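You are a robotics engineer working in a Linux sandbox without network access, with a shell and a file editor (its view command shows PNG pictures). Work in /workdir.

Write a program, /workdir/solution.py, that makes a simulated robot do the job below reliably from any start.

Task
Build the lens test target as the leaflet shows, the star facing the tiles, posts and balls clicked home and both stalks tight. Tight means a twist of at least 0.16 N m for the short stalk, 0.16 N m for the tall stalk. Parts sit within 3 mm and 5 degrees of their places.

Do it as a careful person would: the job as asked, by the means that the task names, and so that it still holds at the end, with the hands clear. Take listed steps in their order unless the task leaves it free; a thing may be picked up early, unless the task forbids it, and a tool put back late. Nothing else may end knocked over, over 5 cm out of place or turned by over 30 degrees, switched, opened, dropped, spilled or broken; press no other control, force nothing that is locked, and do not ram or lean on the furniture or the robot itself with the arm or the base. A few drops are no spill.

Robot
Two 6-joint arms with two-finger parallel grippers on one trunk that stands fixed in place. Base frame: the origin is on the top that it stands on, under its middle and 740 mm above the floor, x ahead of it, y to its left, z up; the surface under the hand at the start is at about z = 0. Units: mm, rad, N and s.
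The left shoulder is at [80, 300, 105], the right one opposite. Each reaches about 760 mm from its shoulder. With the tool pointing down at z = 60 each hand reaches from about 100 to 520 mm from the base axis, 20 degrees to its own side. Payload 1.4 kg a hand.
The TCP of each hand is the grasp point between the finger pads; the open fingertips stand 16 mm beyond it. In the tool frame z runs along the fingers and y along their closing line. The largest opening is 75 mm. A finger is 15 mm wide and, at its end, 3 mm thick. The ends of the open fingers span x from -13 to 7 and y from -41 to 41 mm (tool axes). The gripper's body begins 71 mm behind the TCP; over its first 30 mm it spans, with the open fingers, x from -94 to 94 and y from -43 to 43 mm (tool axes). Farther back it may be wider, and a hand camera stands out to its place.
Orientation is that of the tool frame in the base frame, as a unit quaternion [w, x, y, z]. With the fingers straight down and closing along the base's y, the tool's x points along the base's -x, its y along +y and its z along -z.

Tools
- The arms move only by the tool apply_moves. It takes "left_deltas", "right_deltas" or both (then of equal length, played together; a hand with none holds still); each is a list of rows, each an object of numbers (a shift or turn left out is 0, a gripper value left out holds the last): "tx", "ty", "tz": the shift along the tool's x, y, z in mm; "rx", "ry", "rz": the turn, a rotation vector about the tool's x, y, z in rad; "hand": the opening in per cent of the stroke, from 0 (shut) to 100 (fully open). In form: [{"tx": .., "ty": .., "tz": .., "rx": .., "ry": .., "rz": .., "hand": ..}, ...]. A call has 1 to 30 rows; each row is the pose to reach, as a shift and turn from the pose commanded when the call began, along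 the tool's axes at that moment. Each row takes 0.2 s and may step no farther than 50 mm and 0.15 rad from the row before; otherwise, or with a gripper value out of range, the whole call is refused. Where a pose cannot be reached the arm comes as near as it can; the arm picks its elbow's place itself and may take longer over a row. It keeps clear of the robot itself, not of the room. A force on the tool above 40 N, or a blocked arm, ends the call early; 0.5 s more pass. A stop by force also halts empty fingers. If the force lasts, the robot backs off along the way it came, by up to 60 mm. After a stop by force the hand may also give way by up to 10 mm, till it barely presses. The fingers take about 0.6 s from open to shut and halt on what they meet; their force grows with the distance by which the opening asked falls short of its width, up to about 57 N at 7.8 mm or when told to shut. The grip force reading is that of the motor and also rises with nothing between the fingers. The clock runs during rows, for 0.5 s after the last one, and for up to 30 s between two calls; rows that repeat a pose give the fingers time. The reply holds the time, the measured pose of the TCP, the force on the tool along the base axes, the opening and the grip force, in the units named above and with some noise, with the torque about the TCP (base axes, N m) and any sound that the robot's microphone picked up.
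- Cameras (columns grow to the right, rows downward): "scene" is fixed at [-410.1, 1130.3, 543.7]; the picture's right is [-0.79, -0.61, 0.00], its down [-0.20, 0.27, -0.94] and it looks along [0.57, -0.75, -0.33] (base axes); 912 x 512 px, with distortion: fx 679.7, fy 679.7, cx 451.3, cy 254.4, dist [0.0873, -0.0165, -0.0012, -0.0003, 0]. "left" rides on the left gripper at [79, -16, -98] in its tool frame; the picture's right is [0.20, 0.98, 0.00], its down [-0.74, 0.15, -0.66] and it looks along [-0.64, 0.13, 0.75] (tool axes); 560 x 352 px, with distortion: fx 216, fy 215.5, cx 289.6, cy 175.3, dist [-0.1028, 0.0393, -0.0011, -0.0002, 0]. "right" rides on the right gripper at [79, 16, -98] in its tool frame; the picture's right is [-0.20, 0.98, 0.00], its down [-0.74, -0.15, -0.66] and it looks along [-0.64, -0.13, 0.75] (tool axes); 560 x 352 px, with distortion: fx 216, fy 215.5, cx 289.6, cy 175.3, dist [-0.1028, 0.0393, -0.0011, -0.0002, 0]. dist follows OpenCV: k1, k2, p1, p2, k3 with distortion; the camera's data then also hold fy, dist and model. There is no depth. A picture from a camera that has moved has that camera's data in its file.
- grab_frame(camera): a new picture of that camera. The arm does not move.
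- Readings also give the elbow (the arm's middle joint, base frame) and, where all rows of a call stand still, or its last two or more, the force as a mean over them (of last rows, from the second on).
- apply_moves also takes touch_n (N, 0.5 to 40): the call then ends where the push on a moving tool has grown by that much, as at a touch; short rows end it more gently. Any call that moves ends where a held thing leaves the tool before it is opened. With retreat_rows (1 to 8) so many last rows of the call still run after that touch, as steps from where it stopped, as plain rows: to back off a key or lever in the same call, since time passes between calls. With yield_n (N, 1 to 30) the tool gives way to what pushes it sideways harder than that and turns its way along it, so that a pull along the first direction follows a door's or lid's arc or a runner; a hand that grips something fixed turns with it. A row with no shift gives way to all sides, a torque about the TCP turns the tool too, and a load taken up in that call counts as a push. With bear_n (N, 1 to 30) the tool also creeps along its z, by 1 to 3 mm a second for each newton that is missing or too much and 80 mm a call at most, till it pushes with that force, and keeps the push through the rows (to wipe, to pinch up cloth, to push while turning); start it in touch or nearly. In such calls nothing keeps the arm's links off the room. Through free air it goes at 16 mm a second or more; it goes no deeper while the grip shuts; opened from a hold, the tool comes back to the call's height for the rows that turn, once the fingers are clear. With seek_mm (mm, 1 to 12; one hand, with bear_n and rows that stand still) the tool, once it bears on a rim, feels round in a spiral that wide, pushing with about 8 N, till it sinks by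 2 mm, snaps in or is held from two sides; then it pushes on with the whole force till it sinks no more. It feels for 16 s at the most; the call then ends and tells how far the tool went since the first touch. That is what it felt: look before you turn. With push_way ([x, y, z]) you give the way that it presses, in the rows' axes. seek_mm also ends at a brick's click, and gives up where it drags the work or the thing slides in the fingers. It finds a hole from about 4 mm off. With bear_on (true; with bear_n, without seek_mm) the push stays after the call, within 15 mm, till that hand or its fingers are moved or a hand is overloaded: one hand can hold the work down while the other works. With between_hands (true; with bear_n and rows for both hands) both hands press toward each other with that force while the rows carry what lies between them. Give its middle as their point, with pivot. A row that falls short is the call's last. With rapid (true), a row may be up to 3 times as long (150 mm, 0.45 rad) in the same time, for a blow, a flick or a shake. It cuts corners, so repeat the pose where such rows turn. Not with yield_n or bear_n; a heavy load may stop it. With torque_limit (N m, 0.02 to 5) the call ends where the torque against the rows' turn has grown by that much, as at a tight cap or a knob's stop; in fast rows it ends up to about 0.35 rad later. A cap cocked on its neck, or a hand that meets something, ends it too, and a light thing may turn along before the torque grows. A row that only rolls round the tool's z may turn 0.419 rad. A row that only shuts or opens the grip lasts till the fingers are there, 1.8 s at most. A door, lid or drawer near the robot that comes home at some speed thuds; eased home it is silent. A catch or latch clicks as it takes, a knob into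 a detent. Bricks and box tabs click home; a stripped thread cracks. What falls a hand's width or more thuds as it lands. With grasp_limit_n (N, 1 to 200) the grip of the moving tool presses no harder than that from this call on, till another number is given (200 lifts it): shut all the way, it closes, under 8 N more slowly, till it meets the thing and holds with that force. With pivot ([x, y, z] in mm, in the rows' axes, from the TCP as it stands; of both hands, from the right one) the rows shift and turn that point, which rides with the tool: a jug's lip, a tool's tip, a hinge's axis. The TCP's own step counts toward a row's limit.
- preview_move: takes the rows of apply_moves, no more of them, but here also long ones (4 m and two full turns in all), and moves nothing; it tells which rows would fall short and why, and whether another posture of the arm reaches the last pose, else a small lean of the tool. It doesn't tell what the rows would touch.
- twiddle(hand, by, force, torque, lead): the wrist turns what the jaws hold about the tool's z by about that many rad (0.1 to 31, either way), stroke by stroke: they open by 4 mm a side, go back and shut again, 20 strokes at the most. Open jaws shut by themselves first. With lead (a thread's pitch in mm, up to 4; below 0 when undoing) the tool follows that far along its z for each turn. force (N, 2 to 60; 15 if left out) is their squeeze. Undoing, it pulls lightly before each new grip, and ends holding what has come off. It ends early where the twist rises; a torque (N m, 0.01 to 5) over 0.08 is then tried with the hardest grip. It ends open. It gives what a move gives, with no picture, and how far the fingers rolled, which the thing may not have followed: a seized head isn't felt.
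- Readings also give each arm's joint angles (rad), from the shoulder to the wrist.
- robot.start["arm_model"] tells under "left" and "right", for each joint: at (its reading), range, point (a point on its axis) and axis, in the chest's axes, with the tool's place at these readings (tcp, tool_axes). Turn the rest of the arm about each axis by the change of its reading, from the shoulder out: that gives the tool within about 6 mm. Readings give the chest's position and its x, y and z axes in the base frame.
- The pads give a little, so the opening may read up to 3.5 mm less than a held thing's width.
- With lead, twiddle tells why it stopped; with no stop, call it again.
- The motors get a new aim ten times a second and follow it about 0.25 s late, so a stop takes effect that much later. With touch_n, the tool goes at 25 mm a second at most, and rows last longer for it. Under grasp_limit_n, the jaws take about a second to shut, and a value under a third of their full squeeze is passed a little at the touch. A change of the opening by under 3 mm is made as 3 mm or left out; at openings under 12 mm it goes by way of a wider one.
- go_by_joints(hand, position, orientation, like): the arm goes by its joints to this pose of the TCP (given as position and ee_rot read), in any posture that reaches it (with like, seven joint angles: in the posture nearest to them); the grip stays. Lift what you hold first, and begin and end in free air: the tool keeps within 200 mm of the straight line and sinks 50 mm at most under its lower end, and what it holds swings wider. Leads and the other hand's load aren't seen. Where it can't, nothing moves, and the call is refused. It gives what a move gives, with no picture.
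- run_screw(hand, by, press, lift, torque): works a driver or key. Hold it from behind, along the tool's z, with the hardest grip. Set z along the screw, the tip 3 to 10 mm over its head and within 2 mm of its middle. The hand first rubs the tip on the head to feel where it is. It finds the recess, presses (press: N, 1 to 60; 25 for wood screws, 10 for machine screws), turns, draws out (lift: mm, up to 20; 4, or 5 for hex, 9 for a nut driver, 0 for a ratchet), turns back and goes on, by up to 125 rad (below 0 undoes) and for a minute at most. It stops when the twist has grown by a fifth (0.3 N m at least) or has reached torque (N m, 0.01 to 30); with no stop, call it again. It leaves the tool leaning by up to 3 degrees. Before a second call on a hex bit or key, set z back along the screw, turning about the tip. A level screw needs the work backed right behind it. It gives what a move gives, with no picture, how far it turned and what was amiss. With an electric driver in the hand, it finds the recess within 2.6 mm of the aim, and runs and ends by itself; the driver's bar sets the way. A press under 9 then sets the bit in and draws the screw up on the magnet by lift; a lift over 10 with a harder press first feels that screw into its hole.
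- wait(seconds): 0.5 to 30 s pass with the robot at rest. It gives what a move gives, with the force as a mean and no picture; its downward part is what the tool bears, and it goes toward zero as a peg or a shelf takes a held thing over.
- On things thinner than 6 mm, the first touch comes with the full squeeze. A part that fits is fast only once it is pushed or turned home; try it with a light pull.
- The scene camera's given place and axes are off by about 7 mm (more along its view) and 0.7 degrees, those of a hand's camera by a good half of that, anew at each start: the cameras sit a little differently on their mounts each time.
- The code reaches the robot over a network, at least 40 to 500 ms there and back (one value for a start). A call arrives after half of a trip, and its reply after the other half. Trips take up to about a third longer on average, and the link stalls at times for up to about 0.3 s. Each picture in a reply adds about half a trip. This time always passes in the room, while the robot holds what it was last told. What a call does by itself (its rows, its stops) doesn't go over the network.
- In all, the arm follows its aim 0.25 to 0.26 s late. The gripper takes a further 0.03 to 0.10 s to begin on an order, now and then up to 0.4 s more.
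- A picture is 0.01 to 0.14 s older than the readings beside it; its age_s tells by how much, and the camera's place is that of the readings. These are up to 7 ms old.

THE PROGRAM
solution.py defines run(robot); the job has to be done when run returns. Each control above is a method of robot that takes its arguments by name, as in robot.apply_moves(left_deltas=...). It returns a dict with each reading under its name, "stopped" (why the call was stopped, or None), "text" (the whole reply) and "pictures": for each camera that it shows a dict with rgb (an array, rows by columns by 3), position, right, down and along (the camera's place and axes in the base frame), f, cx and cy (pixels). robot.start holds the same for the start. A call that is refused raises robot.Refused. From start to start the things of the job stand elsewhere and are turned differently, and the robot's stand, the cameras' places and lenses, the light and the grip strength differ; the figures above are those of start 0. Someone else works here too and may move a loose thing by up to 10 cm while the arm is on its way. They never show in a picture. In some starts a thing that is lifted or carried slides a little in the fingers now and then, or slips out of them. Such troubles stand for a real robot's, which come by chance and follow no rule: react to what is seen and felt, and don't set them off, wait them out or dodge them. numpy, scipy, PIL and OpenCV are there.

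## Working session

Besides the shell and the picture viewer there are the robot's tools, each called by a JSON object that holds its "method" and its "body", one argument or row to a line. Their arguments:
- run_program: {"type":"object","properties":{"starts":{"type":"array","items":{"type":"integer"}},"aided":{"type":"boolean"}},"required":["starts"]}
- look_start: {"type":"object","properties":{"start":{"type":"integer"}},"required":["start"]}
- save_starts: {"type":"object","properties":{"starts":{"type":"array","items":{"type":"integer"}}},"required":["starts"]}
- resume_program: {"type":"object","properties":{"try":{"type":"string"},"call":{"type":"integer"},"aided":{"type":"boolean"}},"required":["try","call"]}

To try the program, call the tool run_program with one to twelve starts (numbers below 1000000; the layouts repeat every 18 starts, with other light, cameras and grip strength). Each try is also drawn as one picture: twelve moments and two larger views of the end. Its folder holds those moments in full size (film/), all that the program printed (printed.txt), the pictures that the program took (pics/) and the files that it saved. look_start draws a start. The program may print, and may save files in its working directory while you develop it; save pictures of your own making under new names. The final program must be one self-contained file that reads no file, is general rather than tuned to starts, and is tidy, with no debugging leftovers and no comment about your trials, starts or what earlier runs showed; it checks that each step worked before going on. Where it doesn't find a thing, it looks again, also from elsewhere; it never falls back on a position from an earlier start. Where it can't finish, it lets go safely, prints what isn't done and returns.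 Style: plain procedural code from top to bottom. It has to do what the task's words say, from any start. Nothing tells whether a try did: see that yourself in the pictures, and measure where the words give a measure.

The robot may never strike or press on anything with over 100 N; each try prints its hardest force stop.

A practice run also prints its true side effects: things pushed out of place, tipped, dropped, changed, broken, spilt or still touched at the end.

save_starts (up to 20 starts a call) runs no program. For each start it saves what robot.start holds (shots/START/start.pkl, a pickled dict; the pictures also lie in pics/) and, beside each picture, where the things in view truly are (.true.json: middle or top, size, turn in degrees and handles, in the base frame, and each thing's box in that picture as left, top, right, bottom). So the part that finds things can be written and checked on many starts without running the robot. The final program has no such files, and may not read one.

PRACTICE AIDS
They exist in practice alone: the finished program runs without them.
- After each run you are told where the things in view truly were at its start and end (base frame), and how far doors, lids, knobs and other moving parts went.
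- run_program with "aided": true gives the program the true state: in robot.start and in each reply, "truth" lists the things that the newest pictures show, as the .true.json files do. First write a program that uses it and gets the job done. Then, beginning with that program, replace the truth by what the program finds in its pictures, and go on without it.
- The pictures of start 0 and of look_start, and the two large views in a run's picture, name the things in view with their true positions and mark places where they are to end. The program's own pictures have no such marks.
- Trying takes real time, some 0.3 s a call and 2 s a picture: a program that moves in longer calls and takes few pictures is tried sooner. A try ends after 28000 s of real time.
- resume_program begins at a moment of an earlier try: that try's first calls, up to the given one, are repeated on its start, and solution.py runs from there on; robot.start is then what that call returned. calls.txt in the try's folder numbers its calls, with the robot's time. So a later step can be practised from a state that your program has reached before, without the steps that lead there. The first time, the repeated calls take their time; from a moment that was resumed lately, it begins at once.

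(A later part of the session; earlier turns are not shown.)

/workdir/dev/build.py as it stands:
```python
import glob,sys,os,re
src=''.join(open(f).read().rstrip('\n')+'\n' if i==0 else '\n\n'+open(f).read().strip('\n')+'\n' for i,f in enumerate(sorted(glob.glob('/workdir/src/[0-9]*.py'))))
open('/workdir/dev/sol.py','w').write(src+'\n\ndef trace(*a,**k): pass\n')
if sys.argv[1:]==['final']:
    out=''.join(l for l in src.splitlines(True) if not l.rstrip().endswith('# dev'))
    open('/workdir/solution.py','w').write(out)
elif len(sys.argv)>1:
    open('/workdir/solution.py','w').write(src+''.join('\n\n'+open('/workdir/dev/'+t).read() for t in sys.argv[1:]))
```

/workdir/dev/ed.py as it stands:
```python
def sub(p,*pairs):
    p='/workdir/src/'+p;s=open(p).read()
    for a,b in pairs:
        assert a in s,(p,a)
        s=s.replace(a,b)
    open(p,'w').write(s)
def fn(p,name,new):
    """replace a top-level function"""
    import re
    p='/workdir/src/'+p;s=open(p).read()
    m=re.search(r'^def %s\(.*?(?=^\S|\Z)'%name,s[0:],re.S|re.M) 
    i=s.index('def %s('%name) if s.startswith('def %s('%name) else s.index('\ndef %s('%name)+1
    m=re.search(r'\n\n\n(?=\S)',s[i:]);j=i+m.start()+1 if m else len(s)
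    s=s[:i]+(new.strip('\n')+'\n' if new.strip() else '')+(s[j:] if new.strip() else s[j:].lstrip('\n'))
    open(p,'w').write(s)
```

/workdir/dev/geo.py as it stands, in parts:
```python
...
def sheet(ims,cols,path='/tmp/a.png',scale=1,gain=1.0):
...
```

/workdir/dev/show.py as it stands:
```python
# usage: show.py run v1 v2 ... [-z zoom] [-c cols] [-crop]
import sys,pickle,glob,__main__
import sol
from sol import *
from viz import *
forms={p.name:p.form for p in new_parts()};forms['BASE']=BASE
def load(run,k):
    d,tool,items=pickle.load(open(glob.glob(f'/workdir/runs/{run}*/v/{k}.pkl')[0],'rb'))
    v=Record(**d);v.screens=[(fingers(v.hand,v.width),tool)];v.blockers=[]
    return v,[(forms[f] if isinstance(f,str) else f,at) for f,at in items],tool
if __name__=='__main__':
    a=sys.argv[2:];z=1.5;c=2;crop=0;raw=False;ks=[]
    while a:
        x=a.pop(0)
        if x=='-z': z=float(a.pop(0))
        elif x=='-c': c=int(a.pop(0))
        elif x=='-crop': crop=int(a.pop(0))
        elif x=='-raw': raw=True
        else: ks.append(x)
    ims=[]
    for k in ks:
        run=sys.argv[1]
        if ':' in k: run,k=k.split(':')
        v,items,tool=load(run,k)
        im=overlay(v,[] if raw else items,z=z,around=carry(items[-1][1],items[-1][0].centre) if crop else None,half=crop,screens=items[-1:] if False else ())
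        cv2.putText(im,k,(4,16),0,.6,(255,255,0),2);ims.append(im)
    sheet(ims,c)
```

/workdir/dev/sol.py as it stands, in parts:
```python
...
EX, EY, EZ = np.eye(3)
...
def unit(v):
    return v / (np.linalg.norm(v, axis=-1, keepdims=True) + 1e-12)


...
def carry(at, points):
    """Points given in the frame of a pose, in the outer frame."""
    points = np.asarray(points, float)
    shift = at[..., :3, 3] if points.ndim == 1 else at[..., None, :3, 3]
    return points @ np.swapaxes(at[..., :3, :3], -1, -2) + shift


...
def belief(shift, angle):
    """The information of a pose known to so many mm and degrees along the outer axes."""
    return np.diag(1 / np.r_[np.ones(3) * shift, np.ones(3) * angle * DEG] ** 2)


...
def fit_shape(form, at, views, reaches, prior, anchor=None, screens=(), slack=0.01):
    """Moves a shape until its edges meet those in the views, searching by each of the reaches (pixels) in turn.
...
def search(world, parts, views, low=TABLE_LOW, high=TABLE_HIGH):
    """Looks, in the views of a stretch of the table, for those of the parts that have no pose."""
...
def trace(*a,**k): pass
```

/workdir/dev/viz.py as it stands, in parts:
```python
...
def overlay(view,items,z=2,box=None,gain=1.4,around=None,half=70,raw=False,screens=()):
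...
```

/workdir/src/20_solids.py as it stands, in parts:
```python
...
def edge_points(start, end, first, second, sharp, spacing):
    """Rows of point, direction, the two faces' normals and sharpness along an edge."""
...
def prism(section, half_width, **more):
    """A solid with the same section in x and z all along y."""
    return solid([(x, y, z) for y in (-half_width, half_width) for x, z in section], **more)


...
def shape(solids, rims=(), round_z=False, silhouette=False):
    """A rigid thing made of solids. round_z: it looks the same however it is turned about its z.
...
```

View /tmp/a.png

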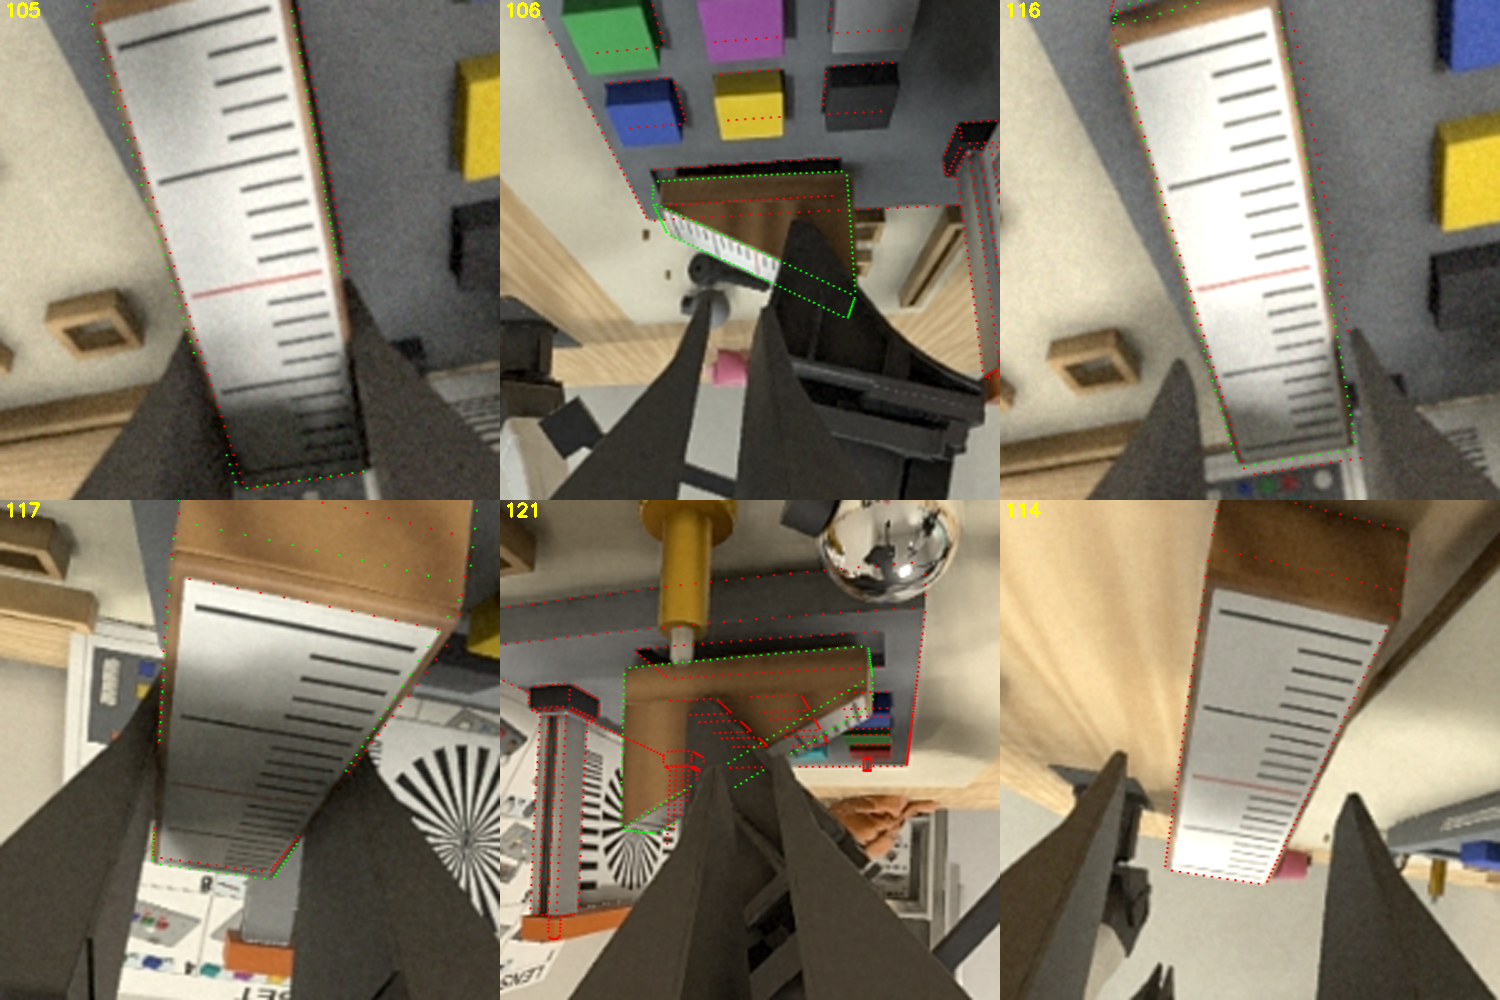

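```bash
cd /workdir; cat src/20_solids.py; cat dev/viz.py; ls dev
```

```text
# ---------------------------------------------------------------- solids and their edges

def edge_points(start, end, first, second, sharp, spacing):
    """Rows of point, direction, the two faces' normals and sharpness along an edge."""
    length = np.linalg.norm(end - start)
    count = max(1, int(round(length / spacing)))
    inset = min(0.5, (1.0 + 0.5 * spacing) / length) if count > 1 else 0.5
    points = start + np.linspace(inset, 1 - inset, count)[:, None] * (end - start)
    return np.hstack([points, np.tile(np.r_[unit(np.cross(first, second)), first, second, sharp], (count, 1))])


def solid(corners, bevel=0.0, spacing=2.5, shade=0, colour=None):
    """A convex solid: the hull of the corners, grown by the bevel's radius.

    Edge points lie spacing apart (None: it has none). shade is 1 where the picture is known to be brighter
    beyond its outline."""
    corners = np.asarray(corners, float)
    hull = ConvexHull(corners)
    planes, face = np.unique(hull.equations.round(5) + 0.0, axis=0, return_inverse=True)
    edges = [np.zeros((0, 13))]
    for i, j in itertools.product(range(len(face)), range(3)) if spacing else ():
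        first, second = planes[face[i], :3], planes[face[hull.neighbors[i, j]], :3]
        if face[i] < face[hull.neighbors[i, j]] and first @ second < 0.99999:
            start, end = corners[np.delete(hull.simplices[i], j)]
            edges.append(edge_points(start, end, first, second, first @ second < 0.6, spacing))
    return Record(planes=planes - [0, 0, 0, bevel], edges=np.vstack(edges), bevel=bevel, shade=shade, colour=colour,
                  corners=corners, low=corners.min(0) - bevel, high=corners.max(0) + bevel, ball=False)


def block(x, y, z, bevel=0.0, **more):
    return solid(list(itertools.product(*[(low + bevel, high - bevel) for low, high in (x, y, z)])), bevel, **more)


def prism(section, half_width, **more):
    """A solid with the same section in x and z all along y."""
    return solid([(x, y, z) for y in (-half_width, half_width) for x, z in section], **more)


def ring(radius, z, centre=(0, 0), count=32):
    angle = np.arange(count) * 2 * np.pi / count
    return np.c_[centre[0] + radius * np.cos(angle), centre[1] + radius * np.sin(angle), np.full(count, z)]


def drum(profile, centre=(0, 0), bevel=0.0, **more):
    """A turned solid about z from pairs of height and radius."""
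    heights = np.clip([z for z, _ in profile], profile[0][0] + bevel, profile[-1][0] - bevel)
    count = 32 if profile[0][1] > 5 else 16
    return solid(np.vstack([ring(radius - bevel, z, centre, count) for z, (_, radius) in zip(heights, profile)]), bevel, **more)


def globe(centre, radius, colour=None):
    return Record(planes=None, edges=np.zeros((0, 13)), bevel=radius, shade=0, colour=colour,
                  corners=centre[None], low=centre - radius, high=centre + radius, ball=True)


def moved(piece, shift):
    """A copy of a solid that lies a shift away."""
    planes = None if piece.ball else np.c_[piece.planes[:, :3], piece.planes[:, 3] - piece.planes[:, :3] @ shift]
    return Record(**dict(vars(piece), planes=planes, edges=piece.edges + np.r_[shift, np.zeros(10)], corners=piece.corners + shift,
                         low=piece.low + shift, high=piece.high + shift))


def rim(corners, depth, spacing=4.0):
    """The edge of a hollow in a top face; the corners run anticlockwise."""
    corners = np.asarray(corners, float)
    edges = [edge_points(a, b, EZ, unit(np.cross(EZ, b - a)), 1, spacing) for a, b in zip(corners, np.roll(corners, -1, 0))]
    return Record(edges=np.vstack(edges), bevel=0.0, shade=-1, depth=depth)


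def oblong(x, y, z, length, width):
    return np.array([[x + i * length / 2, y + j * width / 2, z] for i, j in ((1, -1), (1, 1), (-1, 1), (-1, -1))])


def shape(solids, rims=(), round_z=False, silhouette=False):
    """A rigid thing made of solids. round_z: it looks the same however it is turned about its z.
    silhouette: only its outermost edges show."""
    pieces = list(solids) + list(rims)
    counts = [len(piece.edges) for piece in pieces]
    edges = np.vstack([piece.edges for piece in pieces])
    low, high = np.min([s.low for s in solids], 0), np.max([s.high for s in solids], 0)
    return Record(solids=list(solids), rims=list(rims), point=edges[:, :3], way=edges[:, 3:6], first=edges[:, 6:9], second=edges[:, 9:12],
                  sharp=edges[:, 12] > 0, bevel=np.repeat([piece.bevel for piece in pieces], counts),
                  shade=np.repeat([piece.shade for piece in pieces], counts),
                  depth=np.repeat([getattr(piece, "depth", 0.0) for piece in pieces], counts),
                  low=low, high=high, centre=(low + high) / 2, radius=np.linalg.norm(high - low) / 2,
                  round_z=round_z, silhouette=silhouette)


def outline(form, eye, focal):
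    """The edges of a shape that face an eye in its own frame: points, directions, shades, and which are its contour."""
    sight = eye - form.point
    distance = np.linalg.norm(sight, axis=1)
    sight = sight / distance[:, None]
    first, second = (form.first * sight).sum(1), (form.second * sight).sum(1)
    contour = (first > 0) != (second > 0)
    keep = contour | ((np.minimum(first, second) > 0.15) & form.sharp)
    wall = second * form.depth * focal / distance
    keep = np.where(form.depth > 0, (first > 0.1) & ((wall < -0.4) | (wall > 1.8)), keep)
    way = (form.way * np.where(first > 0, 1, -1)[:, None])[keep]
    outward = np.where(contour[keep, None], unit(np.cross(way, sight[keep])), unit(form.first + form.second)[keep])
    shade = np.where(contour | (form.depth > 0), form.shade, 0)
    parts = [(form.point[keep] + form.bevel[keep, None] * outward, way, shade[keep], contour[keep])]
    for ball in form.solids:
        if ball.ball:
            sight = eye - ball.corners[0]
            sine = min(ball.bevel / np.linalg.norm(sight), 0.99)
            radial = ring(1, 0, count=56) @ swing(EZ, sight + 1e-6).T
            points = ball.corners[0] + ball.bevel * (radial * np.sqrt(1 - sine ** 2) + unit(sight) * sine)
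            parts.append((points, np.cross(unit(sight), radial), np.zeros(56), np.ones(56, bool)))
    return [np.concatenate(column) for column in zip(*parts)]


def screened(form, eye, points, grow):
    """Which points a shape, grown by so much, hides from an eye; all in the shape's frame."""
    rays = points - eye
    lengths = (rays * rays).sum(1)

    def passes(centre, radius):
        nearest = eye + rays * np.clip(rays @ (centre - eye) / lengths, 0, 1)[:, None]
        return ((nearest - centre) ** 2).sum(1) < radius ** 2

    hidden = np.zeros(len(points), bool)
    near = np.flatnonzero(passes(form.centre, form.radius + abs(grow)))
    for piece in form.solids if len(near) else ():
        if piece.ball:
            hidden |= passes(piece.corners[0], piece.bevel + grow)
            continue
        slope = rays[near] @ piece.planes[:, :3].T
        cut = (grow - piece.planes[:, 3] - piece.planes[:, :3] @ eye) / np.where(np.abs(slope) < 1e-9, 1e-9, slope)
        enter, leave = np.where(slope <= -1e-9, cut, 0).max(1), np.where(slope > -1e-9, cut, 1).min(1)
        hidden[near] |= np.maximum(enter, 0) < np.minimum(leave, 1)
    return hidden


import numpy as np,cv2,sol
from geo import sheet
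np.set_printoptions(precision=2,suppress=True,linewidth=170)
def overlay(view,items,z=2,box=None,gain=1.4,around=None,half=70,raw=False,screens=()):
    a=(255*np.clip(view.rgb/255.*gain,0,1)**0.8).astype(np.uint8);o=np.zeros(2)
    if around is not None:
        u=sol.project(view,np.array(around,float))[0].round().astype(int);H,W=a.shape[:2]
        x=int(np.clip(u[0]-half,0,W-2*half));y=int(np.clip(u[1]-half,0,H-2*half));box=(x,y,x+2*half,y+2*half)
    if box: a=a[box[1]:box[3],box[0]:box[2]];o=np.array(box[:2])
    a=np.ascontiguousarray(cv2.resize(a,None,fx=z,fy=z,interpolation=cv2.INTER_CUBIC))
    cols=[(255,0,0),(0,255,0),(0,200,255),(255,0,255),(255,255,0)]
    for k,(form,at) in enumerate(items):
        keep=view.screens
        if raw: view.screens=[]
        P=sol.seen_edges(view,form,at,screens)[0];view.screens=keep
        for p in sol.project(view,sol.carry(at,P))[0]:
            cv2.circle(a,tuple(int(round(x)) for x in ((p-o+.5)*z-.5)*8),4 if z<3 else 7,cols[k%5],-1,cv2.LINE_AA,3)
    return a
__pycache__
an0.py
ba.py
build.py
cal0.py
cal1.py
cal2.py
cb.py
cfg.json
col0.py
col1.py
d0.py
d1.py
d2.py
d3.py
d4.py
d5.py
ed.py
ex.py
fake.py
fing0.py
fing1.py
fing2.py
fix1.py
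fr0.py
fr1.py
fs.py
geo.py
intr0.py
kin0.py
kp0.py
matplotlibless.py
mos.py
p0.py
p1.py
p2.py
p3.py
p4.py
parts1.py
plate0.py
plate1.py
rp.py
show.py
sm.py
sol.py
st0.py
st1.py
st2.py
st3.py
surv0.py
sv.py
t_common.py
t_fric.py
t_full.py
t_parts.py
t_press.py
t_stalk.py
t_stud.py
t_survey.py
t_tiles.py
top.py
tr.sh
v0.py
viz.py
```

```bash
cd /workdir/dev; export OMP_NUM_THREADS=1; python3 - <<'E'
from ed import *
fn('20_solids.py','rim','''
def rim(corners, depth, spacing=4.0, shade=-1):
    """The edge of a hollow in a face; the corners run anticlockwise."""
    corners = np.asarray(corners, float)
    normal = unit(np.cross(corners[1] - corners[0], corners[2] - corners[1]))
    edges = [edge_points(a, b, normal, unit(np.cross(normal, b - a)), 1, spacing) for a, b in zip(corners, np.roll(corners, -1, 0))]
    return Record(edges=np.vstack(edges), bevel=0.0, shade=shade, depth=depth)


def label(corners):
    """The edge of a bright patch on a face, which shows from all sides."""
    return rim(corners, 1000, 3, 1)
''')
E
python3 build.py; cat > rampfit.py <<'E'
from show import *
import re
inst=[]
for run in ('026_start18','026_start19','014_start5'):
    L=open(f'/workdir/runs/{run}/trace.txt').read().splitlines();on=False;k=0
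    for i,l in enumerate(L):
        if 'PLAN' in l: on='PLAN ramp' in l
        if not on: continue
        m=re.search(r'<v(\d+)>',l)
        if m and (' spot ' in l or ' in hand ' in l):
            v,items,tool=load(run,m.group(1));views=[v]
            for l2 in L[i+1:i+3]:
                m2=re.search(r'witness <v(\d+)>',l2)
                if m2: views.append(load(run,m2.group(1))[0]);views[-1].screens.append(v.screens[0])
            inst.append([views,items[-1][1],run+':'+m.group(1)])
two=[x for x in inst if len(x[0])==2][::2][:9];one=[x for x in inst if len(x[0])==1][::2][:8];inst=two+one
def make(p):
    L,W,lo,hi,bv,sw,i0,i1,th=p
    a,b=np.array([-L,0,lo]),np.array([L,0,hi]);u=unit(b-a);n=np.cross(u,EY)
    c=[a+u*i0-sw*EY,b-u*i1-sw*EY,b-u*i1+sw*EY,a+u*i0+sw*EY]
    k=(hi-lo)/(2*L);s=np.hypot(1,k)
    sec=[(-L+bv,bv),(L-bv,bv),(L-bv,hi-bv*k-bv*s),(-L+bv,lo+bv*k-bv*s)]
    return shape([prism(sec,W-bv,bevel=bv,spacing=3)],[label(np.array(c)+n*th)])
def score(p,upd=False):
    f=make(p);tot=[]
    for x in inst:
        r=fit_shape(f,x[1],x[0],(4,3,2,2) if upd else (3,2,2),belief(2,1.5),None,(),0.4);tot.append(r.support)
        if upd: x[1]=r.at
    if upd: print(np.round(tot,2))
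    return np.mean(tot)
p=np.array([50,17.9,12.3,67.8,0.5,16,2,2,0.2]);print(len(inst),score(p,True),score(p,True))
for it in range(3):
    for j in range(len(p)):
        ds=np.array([-1,-.5,0,.5,1])*(0.5 if j in(1,4,5,8) else 1)*(1 if it<2 else .5)
        if j==4: ds=ds[p[j]+ds>=0]
        sc=[score(p+d*np.eye(len(p))[j]) for d in ds];p[j]+=ds[np.argmax(sc)]
        if it==2: print(j,np.round(sc,3))
    print(p,score(p,True),flush=True)
f=make(p);ims=[]
for x in inst[:3]+inst[-3:]:
    for v in x[0]: ims.append(overlay(v,[(f,x[1])],z=2.5,around=carry(x[1],f.centre),half=100))
sheet(ims,3)
E
time python3 rampfit.py
```

```text
[0.62 0.49 0.51 0.52 0.48 0.51 0.49 0.71 0.66 0.63 0.67 0.53 0.59 0.58 0.41]
[0.62 0.49 0.52 0.52 0.47 0.51 0.52 0.71 0.66 0.63 0.7  0.52 0.59 0.58 0.41]
15 0.5601793664755141 0.5634606438416689
[0.63 0.5  0.54 0.55 0.59 0.65 0.56 0.72 0.65 0.78 0.72 0.64 0.69 0.73 0.47]
[50.5  17.9  13.3  67.3   0.5  16.    3.    1.5   0.45] 0.6295198754671191
[0.64 0.52 0.67 0.54 0.6  0.67 0.68 0.71 0.66 0.8  0.72 0.66 0.71 0.75 0.47]
[50.5  17.9  13.8  67.8   0.5  16.    3.    2.    0.45] 0.6550556021266135
0 [0.65 0.65 0.66 0.66 0.66]
1 [0.65 0.66 0.66 0.65 0.64]
2 [0.64 0.65 0.66 0.67 0.66]
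3 [0.67 0.67 0.67 0.67 0.66]
4 [0.66 0.66 0.67 0.67 0.67]
5 [0.63 0.65 0.67 0.67 0.65]
6 [0.66 0.67 0.67 0.67 0.66]
7 [0.66 0.67 0.67 0.67 0.67]
8 [0.66 0.67 0.67 0.67 0.66]
[0.65 0.54 0.68 0.68 0.59 0.68 0.67 0.72 0.68 0.81 0.73 0.68 0.73 0.72 0.48]
[51.   17.9  14.05 68.05  0.75 16.    3.    2.    0.45] 0.6693055411077838
real	0m23.317s
user	0m23.139s
sys	0m0.107s
```

View /tmp/a.png

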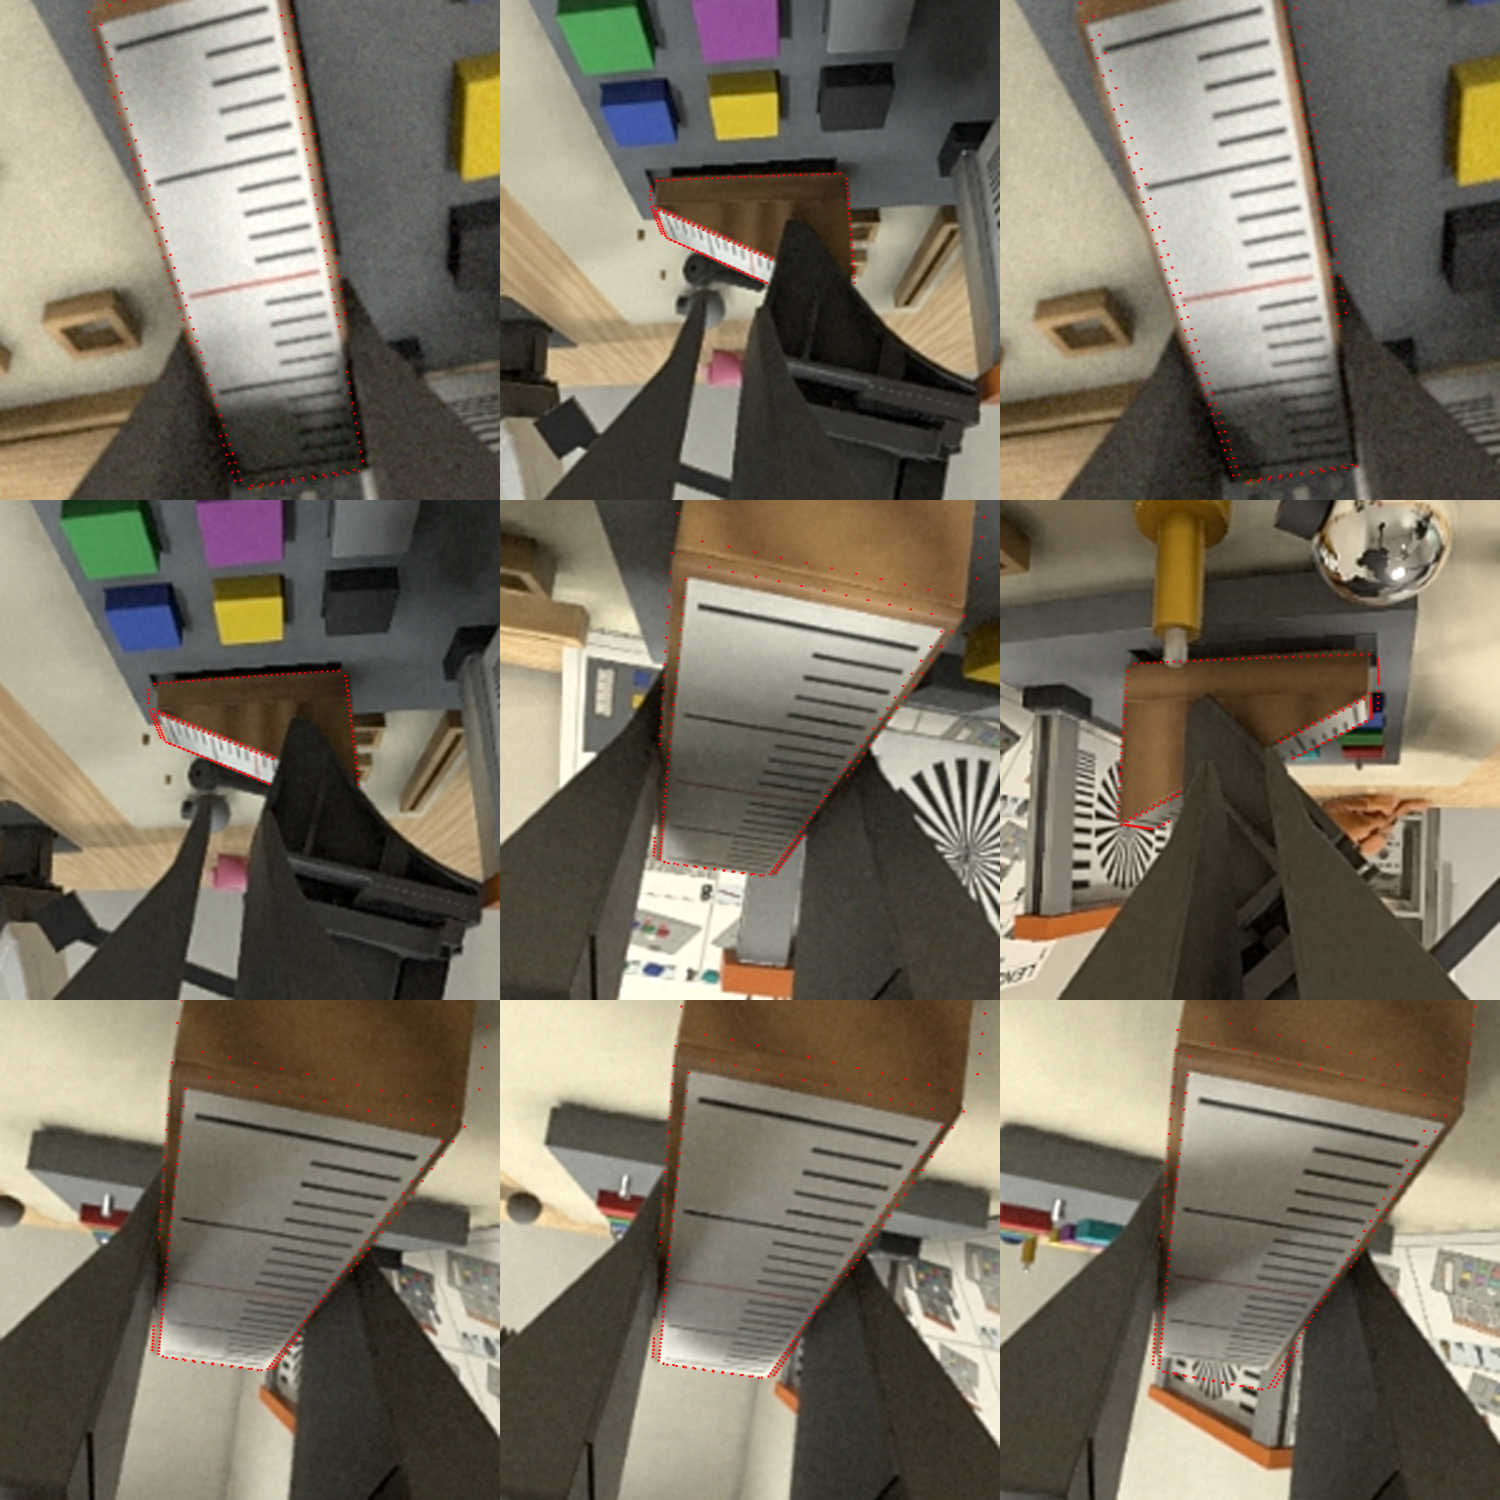

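```bash
cd /workdir/dev; export OMP_NUM_THREADS=1; python3 - <<'E'
import json,glob
seen=set()
for f in glob.glob('/workdir/shots/5/**/*.true.json',recursive=True)+glob.glob('/workdir/start0/pics/*.true.json'):
    d=json.load(open(f))
    for t in (d if isinstance(d,list) else d.get('things',d.get('truth',[]))):
        if t['name'] not in seen: seen.add(t['name']);print({k:v for k,v in t.items() if k in('name','size')},end=' ')
E
python3 - <<'E'
from show import *
ims=[]
for run,k,h in (('026_start19',121,55),('026_start18',106,55),('026_start18',110,55),('026_start19',125,55)):
    v,items,_=load(run,k);f,at=items[-1]
    ims.append(overlay(v,[],z=6.5,around=carry(at,f.centre),half=h,gain=1.8))
sheet(ims,2)
E
```

```text
{'name': 'target base', 'size': [300.0, 200.0, 32.0]} {'name': 'white tile', 'size': [28.0, 28.0, 18.0]} {'name': 'grey tile', 'size': [28.0, 28.0, 18.0]} {'name': 'black tile', 'size': [28.0, 28.0, 18.0]} {'name': 'teal tile', 'size': [28.0, 28.0, 18.0]} {'name': 'purple tile', 'size': [28.0, 28.0, 18.0]} {'name': 'yellow tile', 'size': [28.0, 28.0, 18.0]} {'name': 'red tile', 'size': [28.0, 28.0, 18.0]} {'name': 'green tile', 'size': [28.0, 28.0, 18.0]} {'name': 'blue tile', 'size': [28.0, 28.0, 18.0]} {'name': 'star chart', 'size': [158.0, 4.0, 102.0]} {'name': 'focus ramp', 'size': [36.0, 100.0, 68.0]} {'name': 'grooved post', 'size': [20.0, 16.0, 131.0]} {'name': 'short stalk', 'size': [25.0, 25.0, 54.0]} {'name': 'mirror ball', 'size': [38.0, 36.0, 45.0]} 
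```

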